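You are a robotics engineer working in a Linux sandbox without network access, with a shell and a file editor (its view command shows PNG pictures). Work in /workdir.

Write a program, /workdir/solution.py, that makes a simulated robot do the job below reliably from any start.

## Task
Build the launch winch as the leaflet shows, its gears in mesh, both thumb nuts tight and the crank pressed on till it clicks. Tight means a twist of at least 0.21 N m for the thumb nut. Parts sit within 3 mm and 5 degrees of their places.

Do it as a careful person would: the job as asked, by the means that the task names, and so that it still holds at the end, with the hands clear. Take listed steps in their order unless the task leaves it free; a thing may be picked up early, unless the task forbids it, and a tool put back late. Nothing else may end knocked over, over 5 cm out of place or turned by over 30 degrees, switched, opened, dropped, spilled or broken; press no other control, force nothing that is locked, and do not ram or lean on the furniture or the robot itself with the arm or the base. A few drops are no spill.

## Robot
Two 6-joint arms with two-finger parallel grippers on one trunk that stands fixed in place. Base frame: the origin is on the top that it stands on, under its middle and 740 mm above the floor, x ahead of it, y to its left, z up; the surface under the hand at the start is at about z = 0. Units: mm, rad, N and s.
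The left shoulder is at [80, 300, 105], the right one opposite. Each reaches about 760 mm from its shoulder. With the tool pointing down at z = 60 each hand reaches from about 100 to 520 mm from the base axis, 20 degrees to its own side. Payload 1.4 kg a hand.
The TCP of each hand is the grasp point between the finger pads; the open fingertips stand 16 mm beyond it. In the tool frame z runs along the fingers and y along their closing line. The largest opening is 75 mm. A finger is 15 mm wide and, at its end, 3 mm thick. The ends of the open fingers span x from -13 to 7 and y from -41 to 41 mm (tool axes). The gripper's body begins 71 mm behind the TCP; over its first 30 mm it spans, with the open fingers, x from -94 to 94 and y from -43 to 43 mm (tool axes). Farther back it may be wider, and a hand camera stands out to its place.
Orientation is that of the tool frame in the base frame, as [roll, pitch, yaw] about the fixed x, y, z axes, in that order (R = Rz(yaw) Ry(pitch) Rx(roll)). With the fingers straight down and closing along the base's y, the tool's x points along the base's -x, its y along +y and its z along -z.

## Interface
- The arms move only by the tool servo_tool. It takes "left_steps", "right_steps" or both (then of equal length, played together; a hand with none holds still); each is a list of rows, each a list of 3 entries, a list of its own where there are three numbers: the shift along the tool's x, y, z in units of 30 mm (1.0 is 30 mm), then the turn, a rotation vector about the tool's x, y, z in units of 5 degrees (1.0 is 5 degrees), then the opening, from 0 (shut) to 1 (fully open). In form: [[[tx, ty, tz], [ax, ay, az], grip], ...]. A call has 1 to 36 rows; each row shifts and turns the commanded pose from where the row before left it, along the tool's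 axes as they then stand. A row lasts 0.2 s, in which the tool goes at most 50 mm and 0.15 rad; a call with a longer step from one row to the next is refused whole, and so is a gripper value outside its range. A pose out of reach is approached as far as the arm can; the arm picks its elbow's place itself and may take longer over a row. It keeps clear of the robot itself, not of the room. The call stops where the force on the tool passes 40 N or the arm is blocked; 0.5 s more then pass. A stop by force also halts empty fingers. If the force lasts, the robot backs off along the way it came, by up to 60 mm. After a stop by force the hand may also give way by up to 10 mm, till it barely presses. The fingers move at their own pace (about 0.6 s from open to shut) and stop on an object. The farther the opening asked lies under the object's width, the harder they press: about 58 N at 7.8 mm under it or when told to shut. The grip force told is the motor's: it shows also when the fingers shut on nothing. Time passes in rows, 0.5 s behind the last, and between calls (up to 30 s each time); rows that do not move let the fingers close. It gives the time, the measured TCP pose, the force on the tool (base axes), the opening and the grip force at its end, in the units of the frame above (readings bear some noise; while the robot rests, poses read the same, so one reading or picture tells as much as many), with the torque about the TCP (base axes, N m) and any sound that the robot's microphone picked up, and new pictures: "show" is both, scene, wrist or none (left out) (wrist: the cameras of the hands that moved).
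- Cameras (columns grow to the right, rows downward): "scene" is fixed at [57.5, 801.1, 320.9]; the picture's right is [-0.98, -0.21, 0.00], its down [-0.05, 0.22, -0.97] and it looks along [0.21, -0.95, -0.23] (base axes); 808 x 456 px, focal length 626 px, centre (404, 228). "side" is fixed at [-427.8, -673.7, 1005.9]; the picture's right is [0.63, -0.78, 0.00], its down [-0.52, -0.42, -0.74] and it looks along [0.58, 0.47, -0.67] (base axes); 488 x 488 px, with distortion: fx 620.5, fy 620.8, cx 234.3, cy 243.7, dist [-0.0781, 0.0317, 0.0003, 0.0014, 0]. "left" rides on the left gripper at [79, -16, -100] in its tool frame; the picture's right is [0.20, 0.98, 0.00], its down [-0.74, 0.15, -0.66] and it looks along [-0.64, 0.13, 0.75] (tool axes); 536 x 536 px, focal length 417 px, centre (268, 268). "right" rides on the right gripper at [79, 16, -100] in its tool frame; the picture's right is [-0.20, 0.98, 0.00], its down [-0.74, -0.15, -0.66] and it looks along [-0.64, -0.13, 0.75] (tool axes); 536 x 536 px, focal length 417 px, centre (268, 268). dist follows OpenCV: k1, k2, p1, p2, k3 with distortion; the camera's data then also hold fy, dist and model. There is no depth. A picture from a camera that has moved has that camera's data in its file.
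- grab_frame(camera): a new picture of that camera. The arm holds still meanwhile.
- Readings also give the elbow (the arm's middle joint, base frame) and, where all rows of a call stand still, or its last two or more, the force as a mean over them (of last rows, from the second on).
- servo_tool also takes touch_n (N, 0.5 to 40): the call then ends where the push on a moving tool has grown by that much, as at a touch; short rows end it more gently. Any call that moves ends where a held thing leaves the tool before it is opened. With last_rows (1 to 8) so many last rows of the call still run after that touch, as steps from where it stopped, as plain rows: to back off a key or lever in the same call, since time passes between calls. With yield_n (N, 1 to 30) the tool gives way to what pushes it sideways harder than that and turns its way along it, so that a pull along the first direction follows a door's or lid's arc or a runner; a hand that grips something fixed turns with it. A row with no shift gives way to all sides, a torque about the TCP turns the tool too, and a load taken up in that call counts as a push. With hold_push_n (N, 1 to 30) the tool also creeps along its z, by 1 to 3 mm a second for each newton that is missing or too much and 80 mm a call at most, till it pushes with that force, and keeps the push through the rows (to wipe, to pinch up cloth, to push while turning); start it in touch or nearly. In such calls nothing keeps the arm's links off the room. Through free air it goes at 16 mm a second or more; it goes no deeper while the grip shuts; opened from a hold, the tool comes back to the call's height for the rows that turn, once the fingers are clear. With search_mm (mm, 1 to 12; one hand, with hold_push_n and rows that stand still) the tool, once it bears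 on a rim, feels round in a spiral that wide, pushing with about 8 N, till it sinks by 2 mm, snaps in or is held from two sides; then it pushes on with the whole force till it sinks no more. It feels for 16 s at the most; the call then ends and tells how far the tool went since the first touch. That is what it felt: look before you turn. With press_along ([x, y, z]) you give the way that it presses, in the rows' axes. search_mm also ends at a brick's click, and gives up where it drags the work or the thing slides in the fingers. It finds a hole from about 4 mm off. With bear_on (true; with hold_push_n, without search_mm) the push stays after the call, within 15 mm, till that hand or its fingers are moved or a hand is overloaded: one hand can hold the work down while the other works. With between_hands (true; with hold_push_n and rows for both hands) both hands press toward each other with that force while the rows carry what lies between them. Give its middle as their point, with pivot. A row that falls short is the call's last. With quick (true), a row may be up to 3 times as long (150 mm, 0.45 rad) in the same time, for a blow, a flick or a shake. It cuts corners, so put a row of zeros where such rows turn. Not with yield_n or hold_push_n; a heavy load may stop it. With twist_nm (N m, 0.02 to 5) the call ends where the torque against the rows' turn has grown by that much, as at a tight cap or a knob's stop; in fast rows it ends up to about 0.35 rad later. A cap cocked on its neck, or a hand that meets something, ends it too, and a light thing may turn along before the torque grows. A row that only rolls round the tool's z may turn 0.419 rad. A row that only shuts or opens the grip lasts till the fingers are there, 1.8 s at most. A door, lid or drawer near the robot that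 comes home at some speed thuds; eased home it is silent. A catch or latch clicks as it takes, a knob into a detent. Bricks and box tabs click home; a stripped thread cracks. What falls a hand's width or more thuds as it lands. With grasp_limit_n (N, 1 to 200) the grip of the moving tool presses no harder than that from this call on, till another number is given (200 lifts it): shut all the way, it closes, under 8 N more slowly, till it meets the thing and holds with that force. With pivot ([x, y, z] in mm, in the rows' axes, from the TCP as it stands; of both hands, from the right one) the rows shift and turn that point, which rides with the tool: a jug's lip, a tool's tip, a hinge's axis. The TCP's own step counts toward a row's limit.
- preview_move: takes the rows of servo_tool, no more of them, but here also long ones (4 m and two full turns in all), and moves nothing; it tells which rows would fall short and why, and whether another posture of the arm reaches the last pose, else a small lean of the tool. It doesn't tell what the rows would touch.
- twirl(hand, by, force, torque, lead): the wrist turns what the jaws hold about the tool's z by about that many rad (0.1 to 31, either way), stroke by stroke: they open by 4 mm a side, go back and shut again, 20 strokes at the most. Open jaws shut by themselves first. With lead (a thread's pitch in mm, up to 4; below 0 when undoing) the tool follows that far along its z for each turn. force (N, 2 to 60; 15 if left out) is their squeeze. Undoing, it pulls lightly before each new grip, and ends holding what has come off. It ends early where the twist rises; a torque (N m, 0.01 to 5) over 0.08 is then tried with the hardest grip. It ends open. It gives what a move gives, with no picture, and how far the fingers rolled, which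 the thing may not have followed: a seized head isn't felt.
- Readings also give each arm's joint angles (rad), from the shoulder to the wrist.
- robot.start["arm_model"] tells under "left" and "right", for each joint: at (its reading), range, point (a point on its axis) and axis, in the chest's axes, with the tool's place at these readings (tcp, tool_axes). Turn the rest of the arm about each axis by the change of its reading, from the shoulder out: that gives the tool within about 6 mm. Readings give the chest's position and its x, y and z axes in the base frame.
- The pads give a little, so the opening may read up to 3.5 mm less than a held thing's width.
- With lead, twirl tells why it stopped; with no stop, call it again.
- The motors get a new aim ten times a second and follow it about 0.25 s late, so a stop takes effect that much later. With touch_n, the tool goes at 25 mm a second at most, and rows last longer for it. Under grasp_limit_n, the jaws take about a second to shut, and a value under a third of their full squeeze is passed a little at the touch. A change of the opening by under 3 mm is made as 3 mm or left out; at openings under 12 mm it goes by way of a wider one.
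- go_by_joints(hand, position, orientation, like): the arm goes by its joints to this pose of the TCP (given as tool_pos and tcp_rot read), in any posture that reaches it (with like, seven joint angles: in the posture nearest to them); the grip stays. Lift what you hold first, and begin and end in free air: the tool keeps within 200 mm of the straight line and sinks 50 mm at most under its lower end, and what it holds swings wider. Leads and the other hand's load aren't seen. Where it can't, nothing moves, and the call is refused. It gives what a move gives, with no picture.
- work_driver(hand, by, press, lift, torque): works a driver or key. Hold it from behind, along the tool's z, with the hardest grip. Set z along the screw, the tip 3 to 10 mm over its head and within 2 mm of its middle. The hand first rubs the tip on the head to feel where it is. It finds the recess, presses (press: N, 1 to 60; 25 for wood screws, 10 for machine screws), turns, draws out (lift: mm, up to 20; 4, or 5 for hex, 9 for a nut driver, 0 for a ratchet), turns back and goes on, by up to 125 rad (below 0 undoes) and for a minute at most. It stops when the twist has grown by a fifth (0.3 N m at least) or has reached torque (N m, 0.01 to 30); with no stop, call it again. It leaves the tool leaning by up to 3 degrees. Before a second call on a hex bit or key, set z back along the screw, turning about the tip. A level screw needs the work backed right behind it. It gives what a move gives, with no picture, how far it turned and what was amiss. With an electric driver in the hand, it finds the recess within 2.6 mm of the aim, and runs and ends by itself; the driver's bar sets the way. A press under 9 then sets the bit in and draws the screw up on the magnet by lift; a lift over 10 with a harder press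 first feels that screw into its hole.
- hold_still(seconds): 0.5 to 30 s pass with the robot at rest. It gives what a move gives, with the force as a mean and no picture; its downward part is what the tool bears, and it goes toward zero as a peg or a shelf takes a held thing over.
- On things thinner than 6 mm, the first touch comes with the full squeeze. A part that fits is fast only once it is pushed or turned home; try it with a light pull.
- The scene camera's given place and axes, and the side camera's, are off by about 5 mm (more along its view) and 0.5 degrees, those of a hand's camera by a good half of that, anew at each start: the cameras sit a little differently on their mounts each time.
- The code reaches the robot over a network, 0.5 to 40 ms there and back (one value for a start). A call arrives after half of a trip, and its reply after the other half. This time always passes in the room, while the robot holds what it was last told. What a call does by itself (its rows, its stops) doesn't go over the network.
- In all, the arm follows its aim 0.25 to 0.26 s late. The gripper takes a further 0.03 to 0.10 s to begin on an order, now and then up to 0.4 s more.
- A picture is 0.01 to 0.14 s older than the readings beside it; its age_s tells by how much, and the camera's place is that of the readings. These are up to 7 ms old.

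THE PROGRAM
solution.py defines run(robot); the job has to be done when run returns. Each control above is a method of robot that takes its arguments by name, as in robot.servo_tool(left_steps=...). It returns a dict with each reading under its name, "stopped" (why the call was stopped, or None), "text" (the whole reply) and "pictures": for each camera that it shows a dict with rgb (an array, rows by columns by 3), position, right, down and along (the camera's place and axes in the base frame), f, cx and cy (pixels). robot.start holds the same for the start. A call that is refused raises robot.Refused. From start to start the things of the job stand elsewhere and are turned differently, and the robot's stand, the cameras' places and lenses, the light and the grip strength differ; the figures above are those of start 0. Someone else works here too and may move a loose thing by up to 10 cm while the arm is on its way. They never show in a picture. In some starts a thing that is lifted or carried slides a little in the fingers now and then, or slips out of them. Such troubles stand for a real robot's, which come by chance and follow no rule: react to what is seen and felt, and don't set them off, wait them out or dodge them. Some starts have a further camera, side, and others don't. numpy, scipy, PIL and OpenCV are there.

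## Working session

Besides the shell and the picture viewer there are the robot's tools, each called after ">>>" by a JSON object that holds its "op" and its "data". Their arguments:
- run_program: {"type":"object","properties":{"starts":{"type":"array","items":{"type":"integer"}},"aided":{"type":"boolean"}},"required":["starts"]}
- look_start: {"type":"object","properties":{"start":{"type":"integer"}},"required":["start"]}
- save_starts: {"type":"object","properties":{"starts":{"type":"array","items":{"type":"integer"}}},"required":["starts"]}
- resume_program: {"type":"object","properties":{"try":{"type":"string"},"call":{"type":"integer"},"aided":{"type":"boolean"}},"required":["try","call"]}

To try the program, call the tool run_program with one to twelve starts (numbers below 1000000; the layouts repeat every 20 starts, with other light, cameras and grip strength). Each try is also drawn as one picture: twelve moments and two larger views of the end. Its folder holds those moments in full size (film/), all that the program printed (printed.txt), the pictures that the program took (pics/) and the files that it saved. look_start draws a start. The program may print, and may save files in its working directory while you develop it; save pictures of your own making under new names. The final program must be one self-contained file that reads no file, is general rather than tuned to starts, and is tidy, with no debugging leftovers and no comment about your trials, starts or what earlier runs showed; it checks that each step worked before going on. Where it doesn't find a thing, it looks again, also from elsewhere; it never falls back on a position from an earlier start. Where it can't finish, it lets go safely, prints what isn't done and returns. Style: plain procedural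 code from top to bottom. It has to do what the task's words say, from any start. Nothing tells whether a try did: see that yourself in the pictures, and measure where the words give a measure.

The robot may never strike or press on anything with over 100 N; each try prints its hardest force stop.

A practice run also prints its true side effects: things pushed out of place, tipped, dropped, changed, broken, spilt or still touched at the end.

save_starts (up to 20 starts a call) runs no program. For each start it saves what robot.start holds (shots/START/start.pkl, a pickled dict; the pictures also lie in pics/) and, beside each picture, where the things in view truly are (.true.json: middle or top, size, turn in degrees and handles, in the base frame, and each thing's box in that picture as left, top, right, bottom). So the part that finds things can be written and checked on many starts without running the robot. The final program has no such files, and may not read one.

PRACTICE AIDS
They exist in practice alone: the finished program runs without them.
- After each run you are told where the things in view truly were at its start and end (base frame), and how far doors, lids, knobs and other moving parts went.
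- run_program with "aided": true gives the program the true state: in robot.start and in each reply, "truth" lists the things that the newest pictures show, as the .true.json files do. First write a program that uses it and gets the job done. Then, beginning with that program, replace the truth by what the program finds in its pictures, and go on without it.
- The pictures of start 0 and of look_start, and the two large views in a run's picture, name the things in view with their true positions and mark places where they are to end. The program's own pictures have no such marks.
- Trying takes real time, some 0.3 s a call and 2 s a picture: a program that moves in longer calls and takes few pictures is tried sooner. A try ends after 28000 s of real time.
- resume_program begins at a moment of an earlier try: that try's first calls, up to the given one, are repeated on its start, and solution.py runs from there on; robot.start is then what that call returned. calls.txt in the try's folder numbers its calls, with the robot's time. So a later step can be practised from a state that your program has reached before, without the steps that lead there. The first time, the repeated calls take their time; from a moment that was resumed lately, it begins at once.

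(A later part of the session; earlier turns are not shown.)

```bash
cd /workdir && cat src/e_room.py src/f_find.py
```

```text
# ---------------------------------------------------------------- room to move

FULL_OPENING = 75.0
JOINT_MARGIN = 0.05
SLIDE = 12.0
# Balls round the hand, in tool axes, which the robot keeps off its own body.
GUARD = np.array([*[(x, side * y, z, radius) for side in (1, -1) for x, y, z, radius in
                    ((0, 31, 5, 22), (-30, 31, -45, 45), (-70, 25, -85, 52), (-10, 25, -85, 52))],
                  *[(-44, 0, z, 44) for z in (-125, -165, -205)]])


def carry_all(poses, points):
    return points @ np.swapaxes(poses[:, :3, :3], 1, 2) + poses[:, None, :3, 3]


def hand_balls(arm, opening):
    """Balls that cover the hand: their centres in tool axes, and their radii."""
    balls = []
    for z in (15, 11, 6, 0, -7, -15, -24, -34, -45, -56, -66):
        far = np.interp(z, (-66, -37.5, 1.1, 15), (-78, -52.6, -17.6, -5))
        faces = np.interp(z, (-66, 1.1), (3.5, 0)), np.interp(z, (-66, -48, -12, 15), (26, 22.3, 7.5, 2.8))
        balls += [(x, side * (opening / 2 + y), z, max(-z / 30, 0))
                  for x in np.linspace(far, 6.4, 3 + (15 - z) // 11) for y in faces for side in (1, -1)]
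    balls += [(x, y, -78, 14) for x in np.linspace(-84, 5, 8) for y in np.linspace(-36, 36, 6)]
    balls += [(-44, 0, z, 44) for z in (-125, -165, -205)]
    eye = arm.mount[:3, 3]
    balls += [(*point, 14) for point in np.linspace((0, 0, -140), eye - 30 * arm.mount[:3, 2], 5)]
    balls += [(*(eye - back * arm.mount[:3, 2]), 24) for back in (5, 22)]
    return np.array(balls)


def part_balls(kind, T):
    points = np.vstack([at_height(rim_samples(p)[0][::3], height) for p in solids(kind)
                        for height in np.linspace(p.low, p.high, 2 + int((p.high - p.low) / 12))])
    return np.c_[carry(T, points), np.zeros(len(points))]


def ground_at(points):
    """The height of the board or the table under these points."""
    if not world.board_found:
        return np.zeros(np.shape(points)[:-1])
    local = carry(inverse(board_pose()), points)
    return (np.abs(local[..., :2] - BOARD_MIDDLE) < BOARD_HALF).all(-1) * BOARD_TOP + board_pose()[2, 3]


def room_from(things, tools, balls):
    """For each tool pose, how near the balls come to these things."""
    points = carry_all(tools, balls[:, :3])
    room = np.full(points.shape[:2], 30.0)
    for kind, T in things:
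        near = np.linalg.norm(points - T[:3, 3], axis=2) - balls[:, 3] < (330 if kind == 'frame' else 150)
        near &= points[..., 2] - balls[:, 3] < 150
        room[near] = np.minimum(room[near], distance_to(kind, T, points[near]) - (near * balls[:, 3])[near])
    return room.min(1)


def room_over_ground(tools, balls):
    points = carry_all(tools, balls[:, :3])
    return (points[..., 2] - balls[:, 3] - ground_at(points)).min(1)


def room_in_bounds(tools, balls):
    """How far the balls keep from the leaflet behind the board and from what lies beyond its ends."""
    points, radii = carry_all(tools, balls[:, :3]), balls[:, 3]
    if not world.board_found:
        return np.minimum(points[..., 2] - 105, world.farthest + 0.5 * points[..., 2] - points[..., 0]).min(1)
    x, y, z = np.moveaxis(carry(inverse(board_pose()), points), -1, 0)
    leaflet = np.max([(198 + 0.6 * z - x) / 1.17, np.abs(y) - 240, z - 285], axis=0)
    cloths = np.maximum(np.minimum(y + 420, 430 - y), z - np.where(y < 0, 105, 65))
    return (np.minimum(leaflet, cloths) - radii).min(1)


def distance_to_link(points, start, end):
    along, points = (end - start)[..., None, :], points - start[..., None, :]
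    share = np.clip((points * along).sum(-1) / (along ** 2).sum(-1), 0, 1)
    return np.linalg.norm(points - share[..., None] * along, axis=-1)


def room_from_robot(arm, joints):
    """How far the arm is from where the robot stops it to keep clear of itself, and its wrist from the table."""
    tools, links, _ = chain(arm, joints)
    balls = np.vstack([GUARD, np.r_[arm.mount[:3, 3] - 12 * arm.mount[:3, 2], 23]])
    hand = carry_all(tools, balls[:, :3])
    forearm = np.swapaxes(np.linspace(links[:, 2], links[:, 3], 5)[1:], 0, 1)
    whole, radii = np.concatenate([hand, forearm, links[:, 4:5]], 1), np.r_[balls[:, 3], 53, 53, 53, 63, 63]
    foot, other_foot = arm.points[0] * [1, 1, 0], arm.points[0] * [1, -1, 0]
    room = [distance_to_link(hand, *link) - balls[:, 3] - radius for *link, radius in
            ((links[:, 1], links[:, 2], 40), (foot, foot + 39 * Z, 79), (other_foot, other_foot + 39 * Z, 79))]
    room += [distance_to_link(whole, *link) - radii - radius for *link, radius in
             ((0 * Z, 65 * Z, 35), (0 * Z, 450 * Z - 135 * X, 29), (other_foot + 100 * Z, other_foot + 370 * Z, 40))]
    return np.hstack(room + [links[:, 3:5, 2] - 90]).min(1)


def obstacles(but=None):
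    things = [('frame', board_pose())] if world.board_found else []
    return things + [(part.kind, part.pose) for part in world.parts if part is not but]


def free_room(arm, joints, balls):
    """For each of these joint readings, how near the hand and its load come to anything."""
    tools = true_tool(arm, joints)
    return np.min([room_from(obstacles(), tools, balls), room_over_ground(tools, balls),
                   room_in_bounds(tools, balls) + 10, room_from_robot(arm, joints) + 2], axis=0)


def moving_balls(arm):
    """Balls that cover the hand and its load, also were that to slide down somewhat."""
    balls = hand_balls(arm, world.reply[arm.hand + '_grip_width'])
    if not arm.held:
        return balls
    slid = shifted(arm.held.pose, -SLIDE * tool_now(arm)[2, :3])
    return np.vstack([part_balls(arm.held.kind, slid), part_balls(arm.held.kind, arm.held.pose), balls])


def raised(arm, joints, level, radius):
    """The joint readings for the same pose at least this high and this far from the arm's foot, leaning if need be."""
    T = true_tool(arm, joints)
    out = (T[:3, 3] - arm.points[0]) * [1, 1, 0]
    T = shifted(T, max(level - T[2, 3], 0) * Z + max(radius - np.linalg.norm(out), 0) * unit(out))
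    options = readings_for(arm, np.array([turned_about(T, T[:3, 3], np.cross(unit(out), Z) * lean * DEG)
                                          for lean in (0, 4, 8, 14, -8, 20, -16, 28, 36, -28)]))
    fitting = options[leeway(arm, options) > JOINT_MARGIN / 2]
    return fitting[0] if len(fitting) else joints


def fine_path(corners, step):
    legs = [np.linspace(a, b, 2 + int(np.abs(b - a).max() / step))[1:] for a, b in zip(corners, corners[1:])]
    return np.vstack([corners[0], *legs])


def route(arm, goal):
    """Joint readings to pass on the way to the goal: the lowest way that is free."""
    start, balls = joints_now(arm), moving_balls(arm)
    wanted = min(12.0, free_room(arm, np.array([start, goal]), balls).min() - 1.5)
    best = None
    for level, radius in [(0, 0), (70, 0), (100, 0), (130, 0), (160, 0), (160, 240), (195, 260), (230, 300)]:
        corners = [start, raised(arm, start, level, 0), raised(arm, start, level, radius),
                   raised(arm, goal, level, radius), raised(arm, goal, level, 0), goal]
        room = free_room(arm, fine_path(corners, 0.03), balls).min()
        if best is None or room > best[0]:
            best = room, corners
        if room >= wanted:
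            break
    if best[0] < min(wanted, 3):
        raise Trouble('there is no free way')
    return best[1]


# ---------------------------------------------------------------- moving

def row(arm, step=np.zeros(6)):
    return [[float(v) for v in step[:3] / 30], [float(v) for v in step[3:] / (5 * DEG)], float(arm.grip)]


def send(arm, rows, **options):
    """Plays rows; gives the reason if they were stopped."""
    for first in range(0, len(rows), 36):
        world.reply = world.robot.servo_tool(**{arm.hand + '_steps': rows[first:first + 36]}, show='none', **options)
        world.sounds += world.reply.get('heard') or ''
        if world.reply['stopped']:
            return world.reply['stopped']
    return None


def rows_along(arm, poses, pace):
    """Rows that follow these poses, by about pace mm each, starting and ending gently."""
    steps = np.array([offset(a, b) for a, b in zip(poses, poses[1:])])
    effort = np.max([np.linalg.norm(steps[:, :3], axis=1) / pace, np.linalg.norm(steps[:, 3:], axis=1) / 0.13], axis=0)
    marks = np.r_[0, np.cumsum(effort + 1e-9)]
    shares = np.r_[0.5, np.ones(int(marks[-1])), 0.5] if marks[-1] > 0.5 else np.ones(1)
    rows, at = [], poses[0]
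    for mark in np.cumsum(shares) / shares.sum() * marks[-1]:
        i = min(np.searchsorted(marks, mark) - 1, len(steps) - 1)
        then = nudged(poses[i], steps[i] * (mark - marks[i]) / (marks[i + 1] - marks[i]))
        rows.append(row(arm, offset(at, then)))
        at = then
    return rows


def rows_to(arm, tools, pace):
    """Rows that take the tool in straight lines through these true poses."""
    joints = readings_for(arm, inverse(arm.slip) @ np.array(tools))
    if leeway(arm, joints).min() < -0.01:
        raise Trouble('the place is out of reach')
    return rows_along(arm, [read_tool(arm.hand), *chain(arm, joints)[0]], pace)


def miss(arm, tool):
    """How far the tool is from a pose, in mm; a degree counts as 2 mm."""
    gap = offset(tool_now(arm), tool)
    return max(np.linalg.norm(gap[:3]), 2 * np.linalg.norm(gap[3:]) / DEG)


def glide(arm, tool, pace=12.0):
    """A short straight move."""
    stopped = send(arm, rows_to(arm, [tool], pace) + [row(arm)])
    if stopped:
        raise Trouble('the arm was stopped: ' + stopped)


def feel(arm, tool, pace, push):
    """A slow straight move that ends where it meets this much push; tells whether it did."""
    stopped = send(arm, rows_to(arm, [tool], pace) + [row(arm)], touch_n=push)
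    if arm.held and not holding(arm):
        raise Trouble(f'the {arm.held.kind} has left the fingers')
    return bool(stopped)


def rise(arm, by, pace=12.0):
    glide(arm, shifted(tool_now(arm), by * Z), pace)


def holding(arm):
    """Whether the fingers are still as far apart as the part is wide."""
    return -4.5 < world.reply[arm.hand + '_grip_width'] - arm.held.hold.width < 2.5


def travel(arm, tool):
    """Takes the hand to a true pose by a free way, after the other arm has made room."""
    for other in world.arms.values():
        if other is not arm:
            park(other)
    follow(arm, tool)


def follow(arm, tool):
    goal = readings_for(arm, tool)[0]
    if leeway(arm, goal) < 0:
        raise Trouble('the place is out of reach')
    arm.parked, arm.slip = False, np.eye(4)
    for _ in range(2):
        poses = chain(arm, fine_path(route(arm, goal), 0.05))[0]
        stopped = send(arm, rows_along(arm, poses, 28.0 if arm.held else 42.0) + [row(arm)])
        if stopped:
            raise Trouble('the arm was stopped: ' + stopped)
        if miss(arm, tool) < 15:
            return
    raise Trouble('the arm fell short')


def park(arm):
    """Takes an arm to its own side, out of the other's way."""
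    if not arm.parked:
        swing = SIDE[arm.hand] * 50 * DEG
        spot = arm.points[0] * [1, 1, 0] + (250 * np.cos(swing), 250 * np.sin(swing), 185)
        follow(arm, pose(spot) @ tool_turn(swing, 12 * DEG))
        arm.parked = True


def set_opening(arm, opening):
    arm.grip = float(np.clip(opening / FULL_OPENING, 0, 1))
    send(arm, [row(arm)] * 2)
    return world.reply[arm.hand + '_grip_width']


def photograph(arm):
    world.reply = world.robot.servo_tool(**{arm.hand + '_steps': [row(arm)]}, show='wrist')
    return make_view(arm, world.reply['pictures'][arm.hand])
# ---------------------------------------------------------------- finding things

BOARD_DOUBT = np.array([25.0, 25.0, 0.5, 4 * DEG])


def ring_spots(level, inner, outer):
    """The likeliest middles of a bright ring in a picture of a level plane, 1 mm to the pixel."""
    radius = np.linalg.norm(grid(18, 1), axis=1).reshape(37, 37)
    band, beside = (radius > inner) & (radius < outer), (radius > outer + 2) & (radius < 18.5)
    on, around, within = (cv2.filter2D(level, -1, np.float32(k / k.sum())) for k in (band, beside, radius < inner - 2))
    fit = on - np.maximum(around, within)
    rows, columns = np.nonzero((fit == cv2.dilate(fit, np.ones((15, 15)))) & (fit > 0.08))
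    return sorted(zip(fit[rows, columns], rows, columns), reverse=True)[:6]


def board_through(eye, yellow_ray, red_ray, up):
    """The board's pose that has its two rings on these rays and this upright."""
    yellow_ring, red_ring = (-ray / (ray @ up) for ray in (yellow_ray, red_ray))
    along = unit(yellow_ring - red_ring)
    scale = (HOLES[0] - HOLES[3]) / np.linalg.norm(yellow_ring - red_ring)
    return axes_pose([np.cross(along, up), along, up], eye + scale * yellow_ring - HOLES[0] * along - PLATE_TOP * up)


def find_board(view):
    """Finds the frame by its yellow and its red ring, and registers the picture with it."""
    eye = view.camera[:3, 3]
    x, y = np.meshgrid(*(at + np.arange(-400, 401) for at in eye[:2]), indexing='ij')
    plane = np.dstack([x, y, np.full(x.shape, PLATE_TOP)])
    pixels = project(view, view.camera, plane)
    red, green, blue = np.moveaxis(np.log(sample(view.rgb, pixels) + 8) * in_sight(view, pixels)[..., None], 2, 0)
    pairs = [(a * b, plane[i, j], plane[k, m]) for a, i, j in ring_spots(np.float32(green - blue), 8.7, 12.2)
             for b, k, m in ring_spots(np.float32(red - green), 10.0, 12.9) if abs(np.hypot(i - k, j - m) - 120) < 16]
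    before = world.state, world.doubt, world.board_found
    for _, yellow_ring, red_ring in sorted(pairs, key=lambda pair: -pair[0])[:3]:
        boards = [board_through(eye, yellow_ring - eye, red_ring - eye, unit(Z + lean))
                  for lean in 0.05 * np.array([0 * X, X, -X, Y, -Y])]
        if not world.board_found:
            world.state = np.r_[world.state[:-4], boards[0][:2, 3], 0, heading(boards[0][:3, 0])]
            world.doubt = np.pad(world.doubt[:-4, :-4], (0, 4)) + np.diag(np.r_[np.zeros(2 * ARM_STATES), BOARD_DOUBT ** 2])
            world.board_found = True
        if register(view, [inverse(view.camera) @ board for board in boards]):
            return True
        world.state, world.doubt, world.board_found = before
        place_view(view)
    return False
```

```bash
cd /workdir && cat src/g_parts.py src/h_search.py
```

```text
# ---------------------------------------------------------------- finding the parts

# The parts that a blob of each colour may belong to, and the blob's least and greatest area in square mm.
BLOBS = {'orange': (('bridge',), 900, 9000), 'blue': (('blue gear',), 400, 4500),
         'green': (('green gear',), 400, 4500), 'red': (('drum', 'crank'), 50, 4500),
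         'yellow': (('nut', 'pinion'), 150, 2600), 'white': (('short spacer', 'tall spacer'), 50, 750)}
COLOUR = {kind: colour for colour, (kinds, _, _) in BLOBS.items() for kind in kinds}
# The tilts, in degrees, at which a part may lie other than upright.
TILTS = {'axle': (90,), 'pinion': (98,), 'short spacer': (90, 30), 'tall spacer': (90, 30), 'bridge': (180,),
         'blue gear': (15, 121, 180), 'green gear': (15, 128, 180), 'drum': (15, 120, 180), 'nut': (18, 48, 90, 180)}
SURE, LIKELY = 0.82, 0.58
NEAR = 240.0


def balance_white(view):
    """Takes the mat's colour in a registered picture as this camera's grey."""
    spots = carry(board_pose(), at_height(grid(1, 0.04) * (BOARD_HALF - 12) + BOARD_MIDDLE, BOARD_TOP))
    pixels = project(view, view.camera, spots)
    pixels = pixels[in_sight(view, pixels) & (distance_to('frame', board_pose(), spots) > 25)]
    if len(pixels) > 80:
        view.arm.grey = np.median(np.log(sample(view.rgb, pixels[None])[0] + 8), axis=0)


def paints(view):
    """Which pixels have each of the parts' colours."""
    red, green, blue = np.moveaxis(np.float32(np.log(view.rgb + 8) - view.arm.grey), 2, 0)
    warm, lime = red - green, green - blue
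    light = cv2.morphologyEx(blue, cv2.MORPH_TOPHAT, np.ones((33, 33), np.uint8))
    masks = dict(blue=(warm < -0.3) & (lime < -0.35), green=(warm < -0.35) & (lime > 0.18),
                 red=(warm > 0.65) & (lime < 0.4), orange=(warm > 0.45) & (lime > 0.55),
                 yellow=(warm < 0.5) & (warm > -0.1) & (lime > 0.68),
                 white=(light > 0.25) & (blue > 0) & (np.abs(warm) < 0.13) & (np.abs(lime) < 0.2),
                 black=(green < -0.7) & (np.abs(warm) < 0.3) & (np.abs(lime) < 0.35))
    return {colour: mask & ~view.mask for colour, mask in masks.items()}


def silhouette(view, kind, T):
    mask = np.zeros(view.size, np.uint8)
    for p in solids(kind):
        points = carry(T, np.vstack([at_height(outline(p)[::2], height) for height in (p.low, p.high)]))
        if carry(inverse(view.camera), points)[:, 2].min() > 10:
            fill(mask, hull(project(view, view.camera, points)))
    return mask > 0


def grown(mask, by):
    return cv2.dilate(np.uint8(mask), np.ones((2 * by + 1, 2 * by + 1), np.uint8)) > 0


def covered_by(view, things):
    return np.any([view.mask] + [grown(silhouette(view, kind, T), 2) for kind, T in things if kind != 'frame'], axis=0)


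def robot_mask(view):
    """Where the trunk, the arms' feet and the other arm are in a picture."""
    balls = [(*point, 60) for point in np.linspace((0, 0, 10), (-150, 0, 450), 12)]
    for arm in world.arms.values():
        tool, links, _ = chain(arm, joints_now(arm))
        corners = [links[0] * [1, 1, 0], *links[1:3 if arm is view.arm else None]]
        balls += [(*point, 48) for a, b in zip(corners, corners[1:]) for point in np.linspace(a, b, 8)]
        if arm is not view.arm:
            balls += [(*carry(tool, ball[:3]), ball[3] + 12) for ball in moving_balls(arm)[::3]]
    mask = np.zeros(view.size, np.uint8)
    for *point, radius in balls:
        depth = carry(inverse(view.camera), point)[2]
        if depth > 1.5 * radius:
            cv2.circle(mask, np.int32(project(view, view.camera, point)).tolist(), int(radius * view.focal / depth), 1, -1)
    return mask > 0


def colour_match(view, kind, T, hidden):
    """The share of a part that has its colour, less the share of its surroundings that has it."""
    if kind not in COLOUR:
        return 1.0
    shape, paint = silhouette(view, kind, T), view.paints[COLOUR[kind]]
    halo = grown(shape, 5) & ~grown(shape, 2)
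    if kind == 'crank':
        paint = paint | view.paints['black'] & shape
    inside, outside = ((paint & area & ~hidden).sum() / max((area & ~hidden).sum(), 20) for area in (shape, halo))
    if COLOUR[kind] == 'white':
        points = part_balls(kind, T)[:, :3]
        top = 0.8 * points[points[:, 2] > points[:, 2].max() - 3] + 0.2 * carry(T, middle_of(kind))
        top[:, 2] += 0.1 * np.ptp(points[:, 2])
        inside = sample(np.float32(paint), project(view, view.camera, top)[None]).mean()
    return inside - 2 * outside


def middle_of(kind):
    return np.array([0, 0, max(p.high for p in solids(kind)) / 2])


def place_of(part):
    return carry(part.pose, middle_of(part.kind))


def is_level(T):
    return abs(T[2, 2]) > 0.999


def laid(view, kind, T):
    """The pose slid along the line of sight till the part rests on what is under it."""
    ray = unit(carry(T, middle_of(kind)) - view.camera[:3, 3])
    points = part_balls(kind, T)[:, :3]
    slides = np.arange(-80.0, 120.0, 4.0)
    for _ in range(2):
        moved = points + slides[:, None, None] * ray
        first = slides[np.argmax((moved[..., 2] - support_at(kind, moved)).min(1) < 0.5)]
        slides = first + np.arange(-4.0, 0.1, 0.25)
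    return shifted(T, first * ray)


def support_at(kind, points):
    """The height of what may bear a part at these points."""
    x, y, _ = np.moveaxis(np.abs(carry(inverse(board_pose()), points) - (BRIDGE_REST if kind == 'bridge' else 0)), -1, 0)
    if kind == 'bridge':
        return ground_at(points) + (x < 20) * (y < 90) * (BRIDGE_REST[2] - BOARD_TOP)
    return ground_at(points) + (x < 35) * (y < 119) * (PLATE_TOP - BOARD_TOP)


def rests(kind):
    """The ways in which a part may lie, in lots, the likeliest lot first."""
    step = 15 if kind in ('crank', 'bridge', 'pinion', 'axle') else 30
    headings = [spin(Z, yaw) for yaw in np.arange(0, 360, step) * DEG]
    if kind == 'crank':
        return [[turn @ spin(Y, 12 * DEG) @ spin(X, roll * DEG) for turn in headings for roll in (92, -92)] + headings,
                [turn @ spin(Y, -40 * DEG) @ spin(X, np.pi) for turn in headings]]
    level = headings if kind == 'bridge' else headings[:1]
    return [level, [turn @ spin(Y, tilt * DEG) for tilt in TILTS[kind] for turn in (headings if tilt < 180 else level)]]


def guesses_at(view, kind, turns, pixel):
    """A part in each of these orientations, on the ground where its colour lies at this pixel."""
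    poses = []
    for turn in turns:
        anchor = np.array([KNOB, 0, 29]) if kind == 'crank' else middle_of(kind)
        anchor = anchor * (0.6 if teeth_of(kind) else 1.8 if COLOUR.get(kind) == 'white' and is_level(turn) else 1)
        spot = on_level(view, pixel, BOARD_TOP + carry(turn, anchor)[2] - part_balls(kind, turn)[:, 2].min())
        poses.append(laid(view, kind, pose(spot) @ turn @ pose(-anchor)))
    return poses


def in_own_axes(T, spread):
    """The covariance, in a pose's own axes, for shifts and turns of this spread along the base's."""
    R = np.kron(np.eye(2), T[:3, :3])
    return R.T @ np.diag(np.square(spread)) @ R


def teeth_of(kind):
    return [p.teeth for p in SHAPES[kind] if p.teeth]


def matched(view, kind, poses, others, reach):
    """These poses, each shifted to where its edges show best; the best first."""
    trials = []
    for T in poses:
        points, ways = visible_edges(view, view.camera, kind, T, others)
        if len(points) > 12:
            score, moved = best_shift(view, inverse(view.camera) @ T, points, ways, reach, max(1.0, reach / 6))
            trials.append((score, shifted(T, carry(view.camera @ moved, middle_of(kind)) - carry(T, middle_of(kind)))))
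    return [T for _, T in sorted(trials, key=lambda trial: -trial[0])]


def fit_part(view, kind, T, doubt, others, centre=None):
    """Fits a part's edges, trying each way that its teeth may stand. Gives its pose and the share of edges found."""
    def sights(at):
        return [(view, view.camera, *visible_edges(view, view.camera, kind, at, others))]

    teeth = teeth_of(kind)
    rounds = [np.arange(-2, 3) / 5 / teeth[0], np.arange(-3, 4) / 28][:len(teeth)] if teeth else [np.zeros(1)]
    centre, found = T if centre is None else centre, 0.0
    for turns, reach, reaches in zip(rounds, (2, 0), ((4, 3, 2, 2), (2, 2))):
        for start in matched(view, kind, [T @ spin(Z, 2 * np.pi * turn) for turn in turns], others, reach)[:1]:
            turn = spin(Z, offset(centre, start)[5] if teeth else 0)
            R = np.kron(np.eye(2), turn[:3, :3])
            centre, doubt = centre @ turn, R.T @ doubt @ R
            T, _, found = fit_edges(sights, start, doubt, reaches, centre)
    return T, found


def fit_lying(view, kind, poses, others, hidden, reach):
    """The best of these guesses for a part on the ground, fitted: its merit, kind and pose."""
    fits, height = [(0.0, kind, None)], 1.5 if view.registered else 3.5
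    for T in matched(view, kind, poses, others, reach)[:3]:
        for _ in range(1 if is_level(T) else 2):
            tilt = 0.3 * DEG if is_level(T) else 8 * DEG
            lying = laid(view, kind, aligned(T, np.sign(T[2, 2]) * Z) if is_level(T) else T)
            T, found = fit_part(view, kind, lying, in_own_axes(lying, (4, 4, height, tilt, tilt, 8 * DEG)), others)
        lifted = abs(carry(T, middle_of(kind))[2] - carry(laid(view, kind, T), middle_of(kind))[2])
        off_colour = max(0.65 - colour_match(view, kind, T, hidden), 0)
        fits.append((found - 0.8 * off_colour - 0.02 * min(lifted, 6) - 0.04 * (T[2, 2] < 0.999), kind, T))
    return max(fits, key=lambda fit: fit[0])


def fit_blob(view, kinds, blob, others, hidden):
    """The part that best explains a blob of colour: its merit, kind and pose."""
    pixel = np.argwhere(blob).mean(0)[::-1]
    reach = 6 * view.focal / np.linalg.norm(on_level(view, pixel, 20) - view.camera[:3, 3])
    known = [part for part in world.parts if not part.fixed and (silhouette(view, part.kind, part.pose) & blob).any()]
    whole = not (grown(blob, 2) & view.mask).any() and not blob[[0, -1]].any() and not blob[:, [0, -1]].any()
    fits = []
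    for lot in (None, 0, 1)[:3 if whole else 2]:
        for kind in kinds:
            poses = ([part.pose for part in known if part.kind == kind] if lot is None
                     else guesses_at(view, kind, rests(kind)[lot], pixel))
            fits.append(fit_lying(view, kind, poses, others, hidden, reach))
        best = max(fits, key=lambda fit: fit[0])
        if best[0] > (SURE if whole else LIKELY) and (lot is not None or COLOUR[kinds[0]] != 'white'):
            break
    return best


def blobs_of(view, colour, taken):
    """The blobs of a colour that are of a part's size, near enough, and not explained yet."""
    kinds, least, most = BLOBS[colour]
    paint = cv2.morphologyEx(np.uint8(view.paints[colour]), cv2.MORPH_CLOSE, np.ones((3, 3), np.uint8))
    count, labels, stats, pixels = cv2.connectedComponentsWithStats(paint)
    for label in np.argsort(-stats[1:, cv2.CC_STAT_AREA]) + 1:
        spot = on_level(view, pixels[label], 20)
        away, size = spot - view.camera[:3, 3], stats[label, cv2.CC_STAT_AREA]
        area = size * ((away @ view.camera[:3, 2]) / view.focal) ** 2 * (unit(away) @ view.camera[:3, 2])
        if size > 40 and least < area < most and np.linalg.norm(away) < 450 and taken[labels == label].mean() < 0.6:
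            if room_in_bounds(np.eye(4)[None], np.r_[spot, 0][None])[0] > -25:
                yield labels == label, area


def new_part(kind, T, merit=LIKELY, view=0, distance=500.0):
    """A loose part, with how well, in which picture and from how far it was seen."""
    return SimpleNamespace(kind=kind, pose=T, fixed=False, step=None, merit=merit, view=view, distance=distance)


def note_part(view, merit, kind, T):
    """Enters a find in the list of parts, unless it was seen better before."""
    find = new_part(kind, T, merit, view.number, np.linalg.norm(carry(T, middle_of(kind)) - view.camera[:3, 3]))
    same = [part for part in world.parts if not part.fixed and COLOUR.get(part.kind) == COLOUR.get(kind)
            and np.linalg.norm(place_of(part) - place_of(find)) < (60 if kind == 'bridge' else 18)]
    if not same:
        world.parts.append(find)
    elif find.distance < NEAR or find.merit - find.distance / 1000 > same[0].merit - same[0].distance / 1000:
        vars(same[0]).update(vars(find))
    else:
        same[0].view = view.number


def loose_parts(kind):
    return [part for part in world.parts if part.kind == kind and not part.fixed]


def forget(part):
    world.parts = [other for other in world.parts if other is not part]


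def plainly_shown(view, part):
    """Whether a part's place is in the picture, near, and not hidden."""
    points = part_balls(part.kind, part.pose)[:, :3]
    shown = in_sight(view, project(view, view.camera, points))
    for kind, T in things_in(view, but=part):
        shown &= ~hidden_by(kind, T, view.camera[:3, 3], points, 1.0)
    return shown.mean() > (0.4 if part.kind == 'bridge' else 0.8) and np.linalg.norm(place_of(part) - view.camera[:3, 3]) < 330


def see_parts(view):
    """Brings the list of loose parts up to date with a picture."""
    taken = robot_mask(view)
    for colour, (kinds, _, _) in BLOBS.items():
        loose = [part for part in world.parts if not part.fixed and part.kind in kinds]
        others = [(kind, T) for kind, T in things_in(view) if not any(T is part.pose for part in loose)]
        hidden = covered_by(view, others) | frame_marks(view)
        explained = taken | hidden
        for blob, area in blobs_of(view, colour, explained):
            fitting = [kind for kind in kinds if colour != 'red' or (kind == 'drum') == (area > 450)]
            merit, kind, T = fit_blob(view, fitting, blob, others, hidden)
            if merit > LIKELY:
                note_part(view, merit, kind, T)
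                explained |= grown(silhouette(view, kind, T), 3)
        for part in loose:
            if part.view != view.number and plainly_shown(view, part):
                nearer = np.linalg.norm(place_of(part) - view.camera[:3, 3]) < part.distance
                if colour_match(view, part.kind, part.pose, hidden) < 0.15 or nearer and part.merit < 0.7:
                    forget(part)


def frame_marks(view):
    """Where the frame's rings and posts are in a picture."""
    mask = np.zeros(view.size, np.uint8)
    marks = [prism(15, PLATE_TOP, PLATE_TOP, (0, y)) for y in HOLES[::3]] + [prism(9, PLATE_TOP, STUD_TOP, (0, y)) for y in POSTS]
    for p in marks:
        points = carry(board_pose(), np.vstack([at_height(outline(p), height) for height in (p.low, p.high)]))
        if carry(inverse(view.camera), points)[:, 2].min() > 10:
            fill(mask, hull(project(view, view.camera, points)))
    return mask > 0


def stands_at(view, kind, T, others, tilt=2 * DEG):
    """Fits a part that should stand at this pose, held at its foot. Gives its pose and its merit."""
    T, found = fit_part(view, kind, T, np.diag(np.r_[0.6, 0.6, 1.5, tilt, tilt, 8 * DEG] ** 2), others)
    return T, found - 0.8 * max(0.5 - colour_match(view, kind, T, covered_by(view, others)), 0)


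def check_place(view, part, within=2.5):
    """Whether a fitted part shows in its place, at most so much higher or lower; if so, its pose is updated."""
    T, merit = stands_at(view, part.kind, part.pose, things_in(view, but=part))
    good = merit > 0.55 and abs(T[2, 3] - part.pose[2, 3]) < within
    if good:
        part.pose, part.merit = T, merit
    return good


def see_axles(view):
    """Checks the holes of the rack for axles."""
    for at in RACK:
        T = board_pose() @ pose((*at, BOARD_TOP))
        there = [part for part in world.parts if part.kind == 'axle' and np.linalg.norm(part.pose[:3, 3] - T[:3, 3]) < 8]
        part = there[0] if there else new_part('axle', T)
        distance = np.linalg.norm(place_of(part) - view.camera[:3, 3])
        others = things_in(view, but=part)
        shown, every = visible_edges(view, view.camera, 'axle', T, others)[0], edges_of('axle', T, view.camera[:3, 3])[0]
        if distance < 300 and len(shown) > 0.4 * len(every):
            T, merit = stands_at(view, 'axle', T, others)
            if merit > 0.7:
                note_part(view, merit, 'axle', T)
            elif merit < 0.4:
                forget(part)
# ---------------------------------------------------------------- looking about

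def outlooks(arm):
    """High poses from which the hand's camera overlooks the table."""
    tools = []
    for swing in SIDE[arm.hand] * np.arange(-100, 41, 20) * DEG:
        for radius, height, lean in ((230, 180, 0), (260, 210, 15), (330, 145, 0), (370, 175, 15), (450, 140, 20)):
            spot = arm.points[0] * [1, 1, 0] + (radius * np.cos(swing), radius * np.sin(swing), height)
            tools += [pose(spot) @ tool_turn(swing, lean * DEG) @ spin(Z, roll * DEG) for roll in (-105, -70, -35, 0, 35, 70, 105)]
    tools = np.array(tools)
    joints = readings_for(arm, tools)
    fitting = leeway(arm, joints) > JOINT_MARGIN
    return tools[fitting][free_room(arm, joints[fitting], hand_balls(arm, FULL_OPENING)) > 25]


def spots_in_sight(view, camera, spots):
    """Which of these spots the camera shows near enough, with room round them: a frame's, till that is found."""
    away, span = spots - camera[:3, 3], 18 if world.board_found else 85
    seen = (np.linalg.norm(away, axis=1) < 400) & (unit(away)[:, 2] < -0.45) & (away @ camera[:3, 2] > 50)
    for shift in ((18, span, 0), (18, -span, 0), (-18, span, 0), (-18, -span, 0), (0, 0, 40)):
        seen &= in_sight(view, project(view, camera, spots + shift))
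    return seen


def best_outlook(spots, weights, arms):
    """The arm and the pose that show most of the weighted spots, for little travel."""
    options = []
    for arm in arms:
        now = tool_now(arm)
        for tool in outlooks(arm):
            camera = tool @ camera_mount(arm)
            nearness = 1.4 - np.linalg.norm(spots - camera[:3, 3], axis=1) / 500
            shown = (weights * nearness)[spots_in_sight(arm.lens, camera, spots)].sum()
            way = np.linalg.norm(tool[:3, 3] - now[:3, 3]) + 150 * np.linalg.norm(offset(now, tool)[3:]) + 300 * arm.parked
            options.append((shown / (1 + way / 1500) * world.chance.uniform(0.85, 1), arm, tool))
    return max(options, key=lambda option: option[0])[1:]


def look_over(spots, weights, arms=None):
    """Takes the picture that shows most of the weighted spots, and lowers the weights of those it shows."""
    arm, tool = best_outlook(spots, weights, arms or world.arms.values())
    weights[spots_in_sight(arm.lens, tool @ camera_mount(arm), spots)] *= 0.08
    arm.grip = 1.0
    travel(arm, tool)
    return look(arm)


def table_spots():
    """Spots on the table where a part may lie."""
    spots = at_height(grid(700, 20), 10)
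    spots = spots[(spots[:, 0] > -30) & (spots[:, 0] < 560)]
    if world.board_found:
        spots = spots[room_in_bounds(np.array([pose(spot) for spot in spots]), np.zeros((1, 4))) > -10]
    return spots


def frame_hint(picture):
    """Roughly where the frame stands, going by the orange bridge beside it in the fixed camera's picture."""
    view = SimpleNamespace(focal=picture['f'], centre=np.array([picture['cx'], picture['cy']]))
    spots = np.dstack([*np.meshgrid(np.arange(200, 480, 4), np.arange(-500, 500, 4)), np.full((250, 70), 25)])
    pixels = project(view, axes_pose([picture['right'], picture['down'], picture['along']], picture['position']), spots)
    red, green, blue = np.moveaxis(np.log(sample(np.float32(picture['rgb']), pixels) + 8), 2, 0)
    orange = (red - green > 0.55) & (green - blue > 0.5) & (np.abs(pixels - view.centre) < view.centre).all(-1)
    bar = cv2.GaussianBlur(np.float32(orange), (0, 0), sigmaX=3, sigmaY=22, borderType=cv2.BORDER_CONSTANT)
    return spots.reshape(-1, 3)[bar.argmax()] - BRIDGE_REST


def get_bearings():
    """Finds the board, and lets each camera see the frame well so that its arm's model is corrected."""
    spots = table_spots()
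    weights = np.exp(-((spots[:, 0] - 280) / 130) ** 2 - (spots[:, 1] / 400) ** 2)
    weights += 30 * np.exp(-(np.linalg.norm(spots - frame_hint(world.robot.start['pictures']['scene']), axis=1) / 40) ** 2)
    for _ in range(24):
        if not world.board_found:
            look_over(spots, weights)
    if not world.board_found:
        raise Trouble('the frame is not to be found')
    if not loose_parts('bridge'):
        world.parts.append(new_part('bridge', board_pose() @ pose(BRIDGE_REST)))
    for arm in sorted(world.arms.values(), key=lambda arm: arm.parked):
        marks = [(0, y, PLATE_TOP) for y in (*HOLES, *HOLES[::3], *POSTS)]
        weights, good = np.ones(len(marks)), 0
        for _ in range(6):
            if good < 2:
                good += look_over(carry(board_pose(), marks), weights, [arm]).registered
                weights += 0.1 * world.chance.random(len(marks))


def likely_spots():
    """The spots on the table, weighted by how near to the board they are."""
    spots = table_spots()
    margin = np.abs(carry(inverse(board_pose()), spots)[:, :2] - BOARD_MIDDLE) - BOARD_HALF
    return spots, np.exp(-(np.maximum(margin.max(1), 0) / 90) ** 2)


def survey():
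    """Looks the board and its surroundings over, so that all that stands there is known."""
    spots, weights = likely_spots()
    for _ in range(10):
        if weights.mean() > 0.09:
            look_over(spots, weights)


def look_closely(point):
    """Takes a picture of a point from near by."""
    options = []
    for arm in world.arms.values():
        tools = np.array([pose(point + up * Z) @ tool_turn(yaw, lean * DEG) @ pose(aside * X) for yaw in ANY_WAY
                          for lean, up, aside in ((4, 60, 25), (4, 90, 45), (20, 70, 30), (32, 80, 40), (-10, 90, 50))])
        joints = readings_for(arm, tools)
        fitting = leeway(arm, joints) > JOINT_MARGIN
        for tool, room in zip(tools[fitting], free_room(arm, joints[fitting], hand_balls(arm, FULL_OPENING)) if fitting.any() else ()):
            eye = (tool @ camera_mount(arm))[:3, 3]
            hidden = any(hidden_by(kind, T, eye, point[None], 3.0)[0] for kind, T in obstacles() if np.linalg.norm(T[:3, 3] - point) > 30)
            if room > 18:
                cost = np.linalg.norm(eye - point) / 100 + hidden + 0.3 * arm.parked + world.chance.uniform(0, 0.5)
                options.append((cost + 0.2 * np.linalg.norm(offset(tool_now(arm), tool)[3:]), arm, tool))
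    if not options:
        raise Trouble('the place is out of reach')
    _, arm, tool = min(options, key=lambda option: option[0])
    arm.grip = 1.0
    travel(arm, tool)
    return look(arm)


def inspect(part):
    """Looks closely at a part that was seen from afar, and forgets it if it isn't there."""
    if look_closely(place_of(part)).number != part.view:
        forget(part)
    part.distance = min(part.distance, NEAR)


def locate(kind, toward):
    """A loose part of this kind, the nearer to this point the better; looks about for one if none is known."""
    spots, weights = likely_spots()
    if world.missed is not None:
        weights += 8 * np.exp(-(np.linalg.norm((spots - world.missed)[:, :2], axis=1) / 100) ** 2)
    if kind == 'axle':
        weights += 8 * (np.linalg.norm(spots - carry(board_pose(), (*RACK[1], 0)), axis=1) < 60)
    for _ in range(22):
        if loose_parts(kind):
            return max(loose_parts(kind), key=lambda part: part.merit - part.distance / 1500
                       - np.linalg.norm(place_of(part) - toward) / 1000)
        twins = [part for part in world.parts if not part.fixed and part.distance > NEAR and 'spacer' in part.kind]
        if twins and 'spacer' in kind:
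            inspect(twins[0])
        else:
            look_over(spots, weights)
    raise Trouble(f'no {kind} is to be found')
```

```bash
cd /workdir && cat src/i_plan.py src/j_hands.py
```

```text
# ---------------------------------------------------------------- planning a carry

ANY_WAY, LENGTHWISE = np.arange(0, 360, 15) * DEG, np.array([0, 180]) * DEG


def grip(width, height, beyond, at=0.0, turn=None, headings=ANY_WAY):
    """A place to hold a part by: its width, its axes in the part's, and how far beyond the TCP it lies."""
    return SimpleNamespace(width=width, frame=pose((at, 0, height), 0 * Z if turn is None else turn), beyond=beyond,
                           headings=headings, flat=turn is not None)


GRIPS = {
    'axle': [grip(10, 52, 5), grip(10, 60, 11)],
    'pinion': [grip(15.8, 50, 5), grip(10, 75, 11)],
    'short spacer': [grip(18, 5.5, 11.5)],
    'tall spacer': [grip(18, 11, 8)],
    'blue gear': [grip(16, 33, 5), grip(16, 38, 9)],
    'green gear': [grip(16, 28, 7.5), grip(16, 31, 10)],
    'drum': [grip(38.2, 25.6, 7), grip(38.2, 25.6, 10)],
    'bridge': [grip(26, 4, beyond, turn=Z * np.pi / 2, headings=LENGTHWISE) for beyond in (8, 11)],
    'nut': [grip(27, 9.4, 9.5)],
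    'crank': [grip(12.8, 30, 11, KNOB), grip(21, 12, 8, headings=LENGTHWISE),
              *[grip(17.6, 9, 9, turn=X * side * np.pi / 2, headings=LENGTHWISE) for side in (1, -1)]],
}
LEANS, BEST_LEAN = range(-128, 129, 8), 8 * DEG
GAP, HOVER = 7.0, 24.0


def make_goal(T, entry, headings=ANY_WAY, period=0.0):
    """Where a part is to go, how far above that it starts to engage, and how it may be turned there.

    If its turn about its own axis matters, period tells after what angle it fits again.
    """
    return SimpleNamespace(at=inverse(board_pose()) @ T, entry=entry, headings=headings, period=period)


def goal_pose(goal):
    return board_pose() @ goal.at


def plain_pose(part):
    """A part's pose without the turn about its own axis, where that doesn't matter for a grasp."""
    if part.kind in ('bridge', 'crank') or part.pose[2, 2] < -0.9:
        return part.pose
    return aligned(pose(part.pose[:3, 3]), part.pose[:3, 2])


def way_out(tools):
    """The direction nearest to straight up in which the open fingers can leave a part."""
    closing = tools[..., :3, 1]
    return unit(Z - closing * closing[..., 2:])


def moved_out(tools, distance):
    tools = tools.copy()
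    tools[..., :3, 3] += distance * way_out(tools)
    return tools


def awkwardness(arm, stages, opening, things):
    """A cost for each of many tool poses, taken through these stages; inf where out of reach or blocked."""
    balls = hand_balls(arm, opening)
    tips, rest = balls[balls[:, 2] > 8], balls[balls[:, 2] <= 8]
    joints = [readings_for(arm, tools) for tools in stages]
    slack = np.min([leeway(arm, each) for each in joints], axis=0)
    costs = np.where(slack > JOINT_MARGIN, 0.15 / np.maximum(slack, 0.01), np.inf)
    room = np.full(len(costs), 30.0)
    for tools, each in zip(stages, joints):
        live = np.isfinite(costs)
        if live.any():
            at = tools[live]
            room[live] = np.min([room[live], room_from(things, at, rest), room_over_ground(at, rest),
                                 room_in_bounds(at, rest) + 8, room_from_robot(arm, each[live]) / 2 + 3], axis=0)
            touching = np.minimum(room_from(things, at, tips), room_over_ground(at, tips)) < 0.2
            costs[np.flatnonzero(live)[touching | (room[live] < 2.5)]] = np.inf
    lean = np.arctan2(-stages[0][:, 2, 0], -stages[0][:, 2, 2])
    return costs + 6 / np.maximum(room, 1) + np.abs(lean - BEST_LEAN) / (32 * DEG) + 3 * np.abs(stages[0][:, 2, 1])


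def best_place(arm, in_hand, width, goal, things):
    """The cost and the part's pose for the best way to bring it, held like this, to its goal."""
    seats = np.array([turned_about(goal_pose(goal), goal_pose(goal)[:3, 3], angle * Z) for angle in goal.headings])
    tools = seats @ inverse(in_hand)
    stages = [shifted(tools, up * Z) for up in np.linspace(0, goal.entry + HOVER, 3 + int(goal.entry / 20))]
    costs = awkwardness(arm, stages, width + GAP, things)
    lens = SimpleNamespace(**vars(arm.lens))
    lens.mask = hand_mask(lens, arm, width)
    marks = carry(board_pose(), edges_of('frame', np.eye(4), 500 * Z)[0][::4])
    for i in np.flatnonzero(np.isfinite(costs)):
        camera = shifted(tools[i], goal.entry * Z) @ camera_mount(arm)
        near = np.linalg.norm(marks - camera[:3, 3], axis=1) < 300
        costs[i] += 20 / (10 + (in_sight(lens, project(lens, camera, marks)) & near).sum())
    return costs.min(), seats[costs.argmin()]


def best_carry(part, goal, arms=None, but=None):
    """The easiest way for one hand to take a part to its goal, or None."""
    things, plain, best = obstacles(but or part), plain_pose(part), None
    options = [(abs(lean * DEG - BEST_LEAN) / (16 * DEG) * is_level(plain) + 0.6 * min(rank, 1), rank, lean, hold)
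               for lean in LEANS for rank, hold in enumerate(GRIPS[part.kind])]
    for least, rank, lean, hold in sorted(options, key=lambda option: option[0]):
        if best and best.cost < least + 0.9:
            break
        tools = plain @ hold.frame @ np.array([tool_turn(yaw, lean * DEG) for yaw in hold.headings]) @ pose(-hold.beyond * Z)
        tools = tools[(tools[:, 2, 2] < -0.5) & (np.abs(tools[:, 2, 1]) < 0.5)]
        for arm in (arms or world.arms.values()) if len(tools) else ():
            lack = np.maximum(1.2 - room_over_ground(tools, hand_balls(arm, hold.width + 2 * GAP)[:24]), 0)
            picks = moved_out(tools, lack[:, None])
            fitting = (lack < 3.5) & (room_from([(part.kind, plain)], picks, hand_balls(arm, hold.width + 3)) > 0.5)
            if not fitting.any():
                continue
            picks, lack = picks[fitting], lack[fitting]
            costs = awkwardness(arm, [moved_out(picks, up) for up in (0, 18, 40)], hold.width + 2 * GAP, things)
            alike = picks[:, :3, 0] @ tool_now(arm)[:3, 0]
            costs += 0.6 * min(rank, 1) + lack / 4 + 0.2 * (1 - alike) - 0.7 * (alike > np.cos(6 * DEG))
            for i in np.argsort(costs)[:3 if part.kind in ('crank', 'bridge') else 1]:
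                if costs[i] < (best.cost if best else np.inf):
                    cost = costs[i] + best_place(arm, inverse(picks[i]) @ plain, hold.width, goal, things)[0]
                    if cost < (best.cost if best else np.inf):
                        best = SimpleNamespace(cost=cost, arm=arm, grasp=inverse(plain) @ picks[i], hold=hold)
    return best


def free_spots(part):
    """Spots on the mat where a part has room round it."""
    spots = np.array([board_pose() @ pose((*xy, BOARD_TOP)) for xy in BOARD_MIDDLE + grid(300, 20)
                      if (np.abs(xy - BOARD_MIDDLE) < BOARD_HALF - 45).all()])
    girth = max(p.radius for p in solids(part.kind)) if part.pose[2, 2] > 0.5 else 30
    return spots[room_from(obstacles(but=part), spots, np.array([[0, 0, 8, girth], [0, 0, 40, girth]])) > 22, :3, 3]


def resting(kind, turn, spot):
    """A part in this orientation with its middle over a spot that it rests on."""
    T = pose(-carry(turn, middle_of(kind))) @ turn
    return shifted(T, spot - part_balls(kind, T)[:, 2].min() * Z)


def best_relay(part, goal):
    """A carry to a free spot from where the part can go on to its goal, and that spot's goal; or None."""
    def reach(point):
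        return np.array([np.linalg.norm((point - arm.points[0])[:2]) for arm in world.arms.values()])

    def stretch(spot):
        ends = place_of(part), goal_pose(goal)[:3, 3]
        return sum(np.maximum(reach(spot), reach(end)).min() + 0.3 * abs(reach(spot)[reach(end).argmin()] - 320)
                   for end in ends) + 0.1 * np.linalg.norm(spot - ends[0])

    lying = pose(turn=turn_of(plain_pose(part)))
    foot = list(world.arms.values())[reach(goal_pose(goal)[:3, 3]).argmin()].points[0]
    tried, relays = [], []
    for spot in sorted(free_spots(part), key=stretch):
        if len(tried) == 8 or relays and len(tried) > 1:
            break
        if any(np.linalg.norm(spot - other) < 55 for other in tried):
            continue
        tried.append(spot)
        stops = [make_goal(pose(spot), 0)] if part.kind not in ('axle', 'crank', 'bridge') else []
        for way in (0, np.pi) if lying[2, 2] < 0.5 else ():
            turn = spin(Z, heading(spot - foot) + way - heading(lying[:3, 2])) @ lying
            stops.append(make_goal(resting(part.kind, turn, spot), 0, headings=(0,), period=2 * np.pi))
        for stop in stops:
            second = best_carry(new_part(part.kind, goal_pose(stop)), goal, but=part)
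            first = second and best_carry(part, stop)
            if first:
                relays.append((first.cost + 2 * second.cost, first, stop))
    return min(relays, key=lambda relay: relay[0])[1:] if relays else None
# ---------------------------------------------------------------- taking hold

def centred(in_hand, hold):
    """The axes of the held spot once the fingers have shut on it, and the part's pose in the hand then."""
    T = in_hand @ hold.frame
    T = aligned(T, unit(T[:3, 2] * [1, 0, 1]))
    T[1, 3] = 0
    spot = axes_pose([np.cross(Y, T[:3, 2]), Y, T[:3, 2]], T[:3, 3])
    if hold.flat:
        T = spot @ spin(Z, np.pi * (T[1, 1] < 0))
    return spot, T @ inverse(hold.frame)


def doubt_about(spot, T, spread):
    """The covariance, in a pose's own axes, for shifts and turns of this spread in another spot's axes."""
    M = inverse(T) @ spot
    A = np.kron(np.eye(2), M[:3, :3])
    A[:3, 3:] = np.cross(M[:3, 3], M[:3, :3].T).T
    return A @ np.diag(np.square(spread)) @ A.T


def slides_seen(view, kind, in_hand, spot, down):
    """The poses that a part has most likely slid or swung to between the fingers."""
    mount = camera_mount(view.arm)
    points, ways = edges_of(kind, in_hand, mount[:3, 3])
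    shown = ~hidden_by(kind, in_hand, mount[:3, 3], carry(in_hand, points), -0.15)
    points, ways = (each[shown][::1 + shown.sum() // 130] for each in (points, ways))
    down = unit(down * [1, 0, 1])
    shifts = np.array([way * (down + aside * np.cross(Y, down)) for way in np.arange(-6, 26, 0.8) for aside in np.arange(-3, 4) * 0.06])
    trials = []
    for angle in np.arange(-30, 31, 1.5):
        T = spot @ spin(Y, angle * DEG) @ inverse(spot) @ in_hand
        normals = pixels_and_normals(view, inverse(T) @ mount, points, ways)[1]
        moved = carry(T, points) + shifts[:, None]
        pixels, weights = project(view, mount, moved), before_hand(view, mount, moved) * rarity(normals)
        step = np.linalg.norm(sample(view.tones, pixels + 1.5 * normals) - sample(view.tones, pixels - 1.5 * normals), axis=2)
        scores = (np.minimum(step, 1.0) * weights).sum(1) / (weights.sum(1) + 0.2) - 0.001 * abs(angle)
        trials.append((scores.max(), shifted(T, shifts[scores.argmax()])))
    return [T for _, T in sorted(trials, key=lambda trial: -trial[0])[:3]]


def measure_held(view):
    """Fits the held part in the picture, also where it has slid in the fingers."""
    held = view.arm.held
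    tool, others = view.camera @ inverse(camera_mount(view.arm)), things_in(view, but=held)
    yaw = 0.4 if held.hold.flat else 5

    def fit(start, centre, slide, turn):
        spot, centre = centred(centre, held.hold)
        doubt = doubt_about(spot, centre, (slide, 0.3, slide, 0.4 * DEG, turn * DEG, yaw * DEG))
        T, found = fit_part(view, held.kind, tool @ start, doubt, others, tool @ centre)
        return found, inverse(tool) @ T

    held.found, T = fit(held.pose, held.taken, 1.0, 1.5)
    if held.found < 0.7:
        starts = slides_seen(view, held.kind, held.pose, centred(held.pose, held.hold)[0], -tool[2, :3])
        found, slid = max([fit(start, start, 1.0, 2.0) for start in starts] + [(0, T)], key=lambda each: each[0])
        if found > max(held.found + 0.15, 0.55):
            held.found, held.taken, T = found, slid, slid
    if held.found > 0.45:
        held.pose = T


def look(arm, about=True):
    """Takes a picture and brings what is known of the arm, its load and (if asked) the loose parts up to date."""
    view = photograph(arm)
    if arm.held:
        measure_held(view)
    view.registered = world.board_found and register(view) > 0 or arm.grey is None and find_board(view)
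    if view.registered:
        arm.slip = view.camera @ inverse(true_tool(arm, view.joints) @ camera_mount(arm))
        balance_white(view)
    view.camera = tool_now(arm) @ camera_mount(arm)
    if arm.grey is not None:
        view.paints = paints(view)
        if about:
            see_parts(view)
            see_axles(view)
    return view


def held_pose(arm):
    return tool_now(arm) @ arm.held.pose


def seen_again(view, part):
    """The part as a close picture shows it. If the frame is out of sight, its height corrects the arm's."""
    seen = [other for other in loose_parts(part.kind) if other.view == view.number
            and np.linalg.norm(place_of(other) - place_of(part)) < 130]
    if not any(other is part for other in seen):
        world.missed = place_of(part)
        if part.view != view.number:
            forget(part)
    if not seen:
        raise Trouble(f'the {part.kind} is not where it was')
    part = min(seen, key=lambda other: np.linalg.norm(place_of(other) - place_of(part)))
    points = part_balls(part.kind, part.pose)[:, :3]
    gap = (points[:, 2] - support_at(part.kind, points)).min() - 0.4
    if not view.registered and abs(gap) < 7:
        view.arm.slip, part.pose = shifted(view.arm.slip, -gap * Z), shifted(part.pose, -gap * Z)
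    return part


def pick_up(part, goal, plan):
    """Takes a part by the planned grasp, after a close look, and lifts it clear."""
    arm, kind = plan.arm, part.kind
    for _ in range(4):
        arm.grip = (plan.hold.width + 2 * GAP + 16) / FULL_OPENING
        travel(arm, moved_out(plain_pose(part) @ plan.grasp, 40))
        part = seen_again(look(arm), part)
        plan = best_carry(part, goal, [arm]) if part.kind == kind else None
        if plan is None:
            raise Trouble(f'the {kind} cannot be taken as it lies')
        tool = plain_pose(part) @ plan.grasp
        if miss(arm, moved_out(tool, 40)) < 20:
            break
    else:
        raise Trouble(f'the {kind} does not hold still')
    arm.grip = (plan.hold.width + 2 * GAP) / FULL_OPENING
    glide(arm, moved_out(tool, 28))
    for out in (12, 4, 0, 0):
        if miss(arm, tool) > 1.0 and feel(arm, moved_out(tool, out), 4, 9):
            rise(arm, 2)
            if miss(arm, tool) > 6:
                raise Trouble(f'the fingers met something over the {kind}')
            break
    in_hand = centred(inverse(tool_now(arm)) @ part.pose, plan.hold)[1]
    arm.held = SimpleNamespace(kind=kind, pose=in_hand, taken=in_hand, hold=plan.hold, found=0.0,
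                               fingers=finger_depths(arm, plan.hold.width))
    forget(part)
    set_opening(arm, 0)
    if holding(arm):
        look(arm, about=False)
        glide(arm, moved_out(tool_now(arm), 18), 6)
        glide(arm, moved_out(tool_now(arm), 22))
    if not holding(arm):
        raise Trouble(f'the {kind} is not in the fingers')


def let_go(arm, up):
    """Opens the fingers and lifts the hand clear; the part is taken to be where it was held."""
    part = new_part(arm.held.kind, held_pose(arm))
    set_opening(arm, arm.held.hold.width + GAP)
    arm.held = None
    world.parts.append(part)
    glide(arm, moved_out(tool_now(arm), up), 8)
    return part
```

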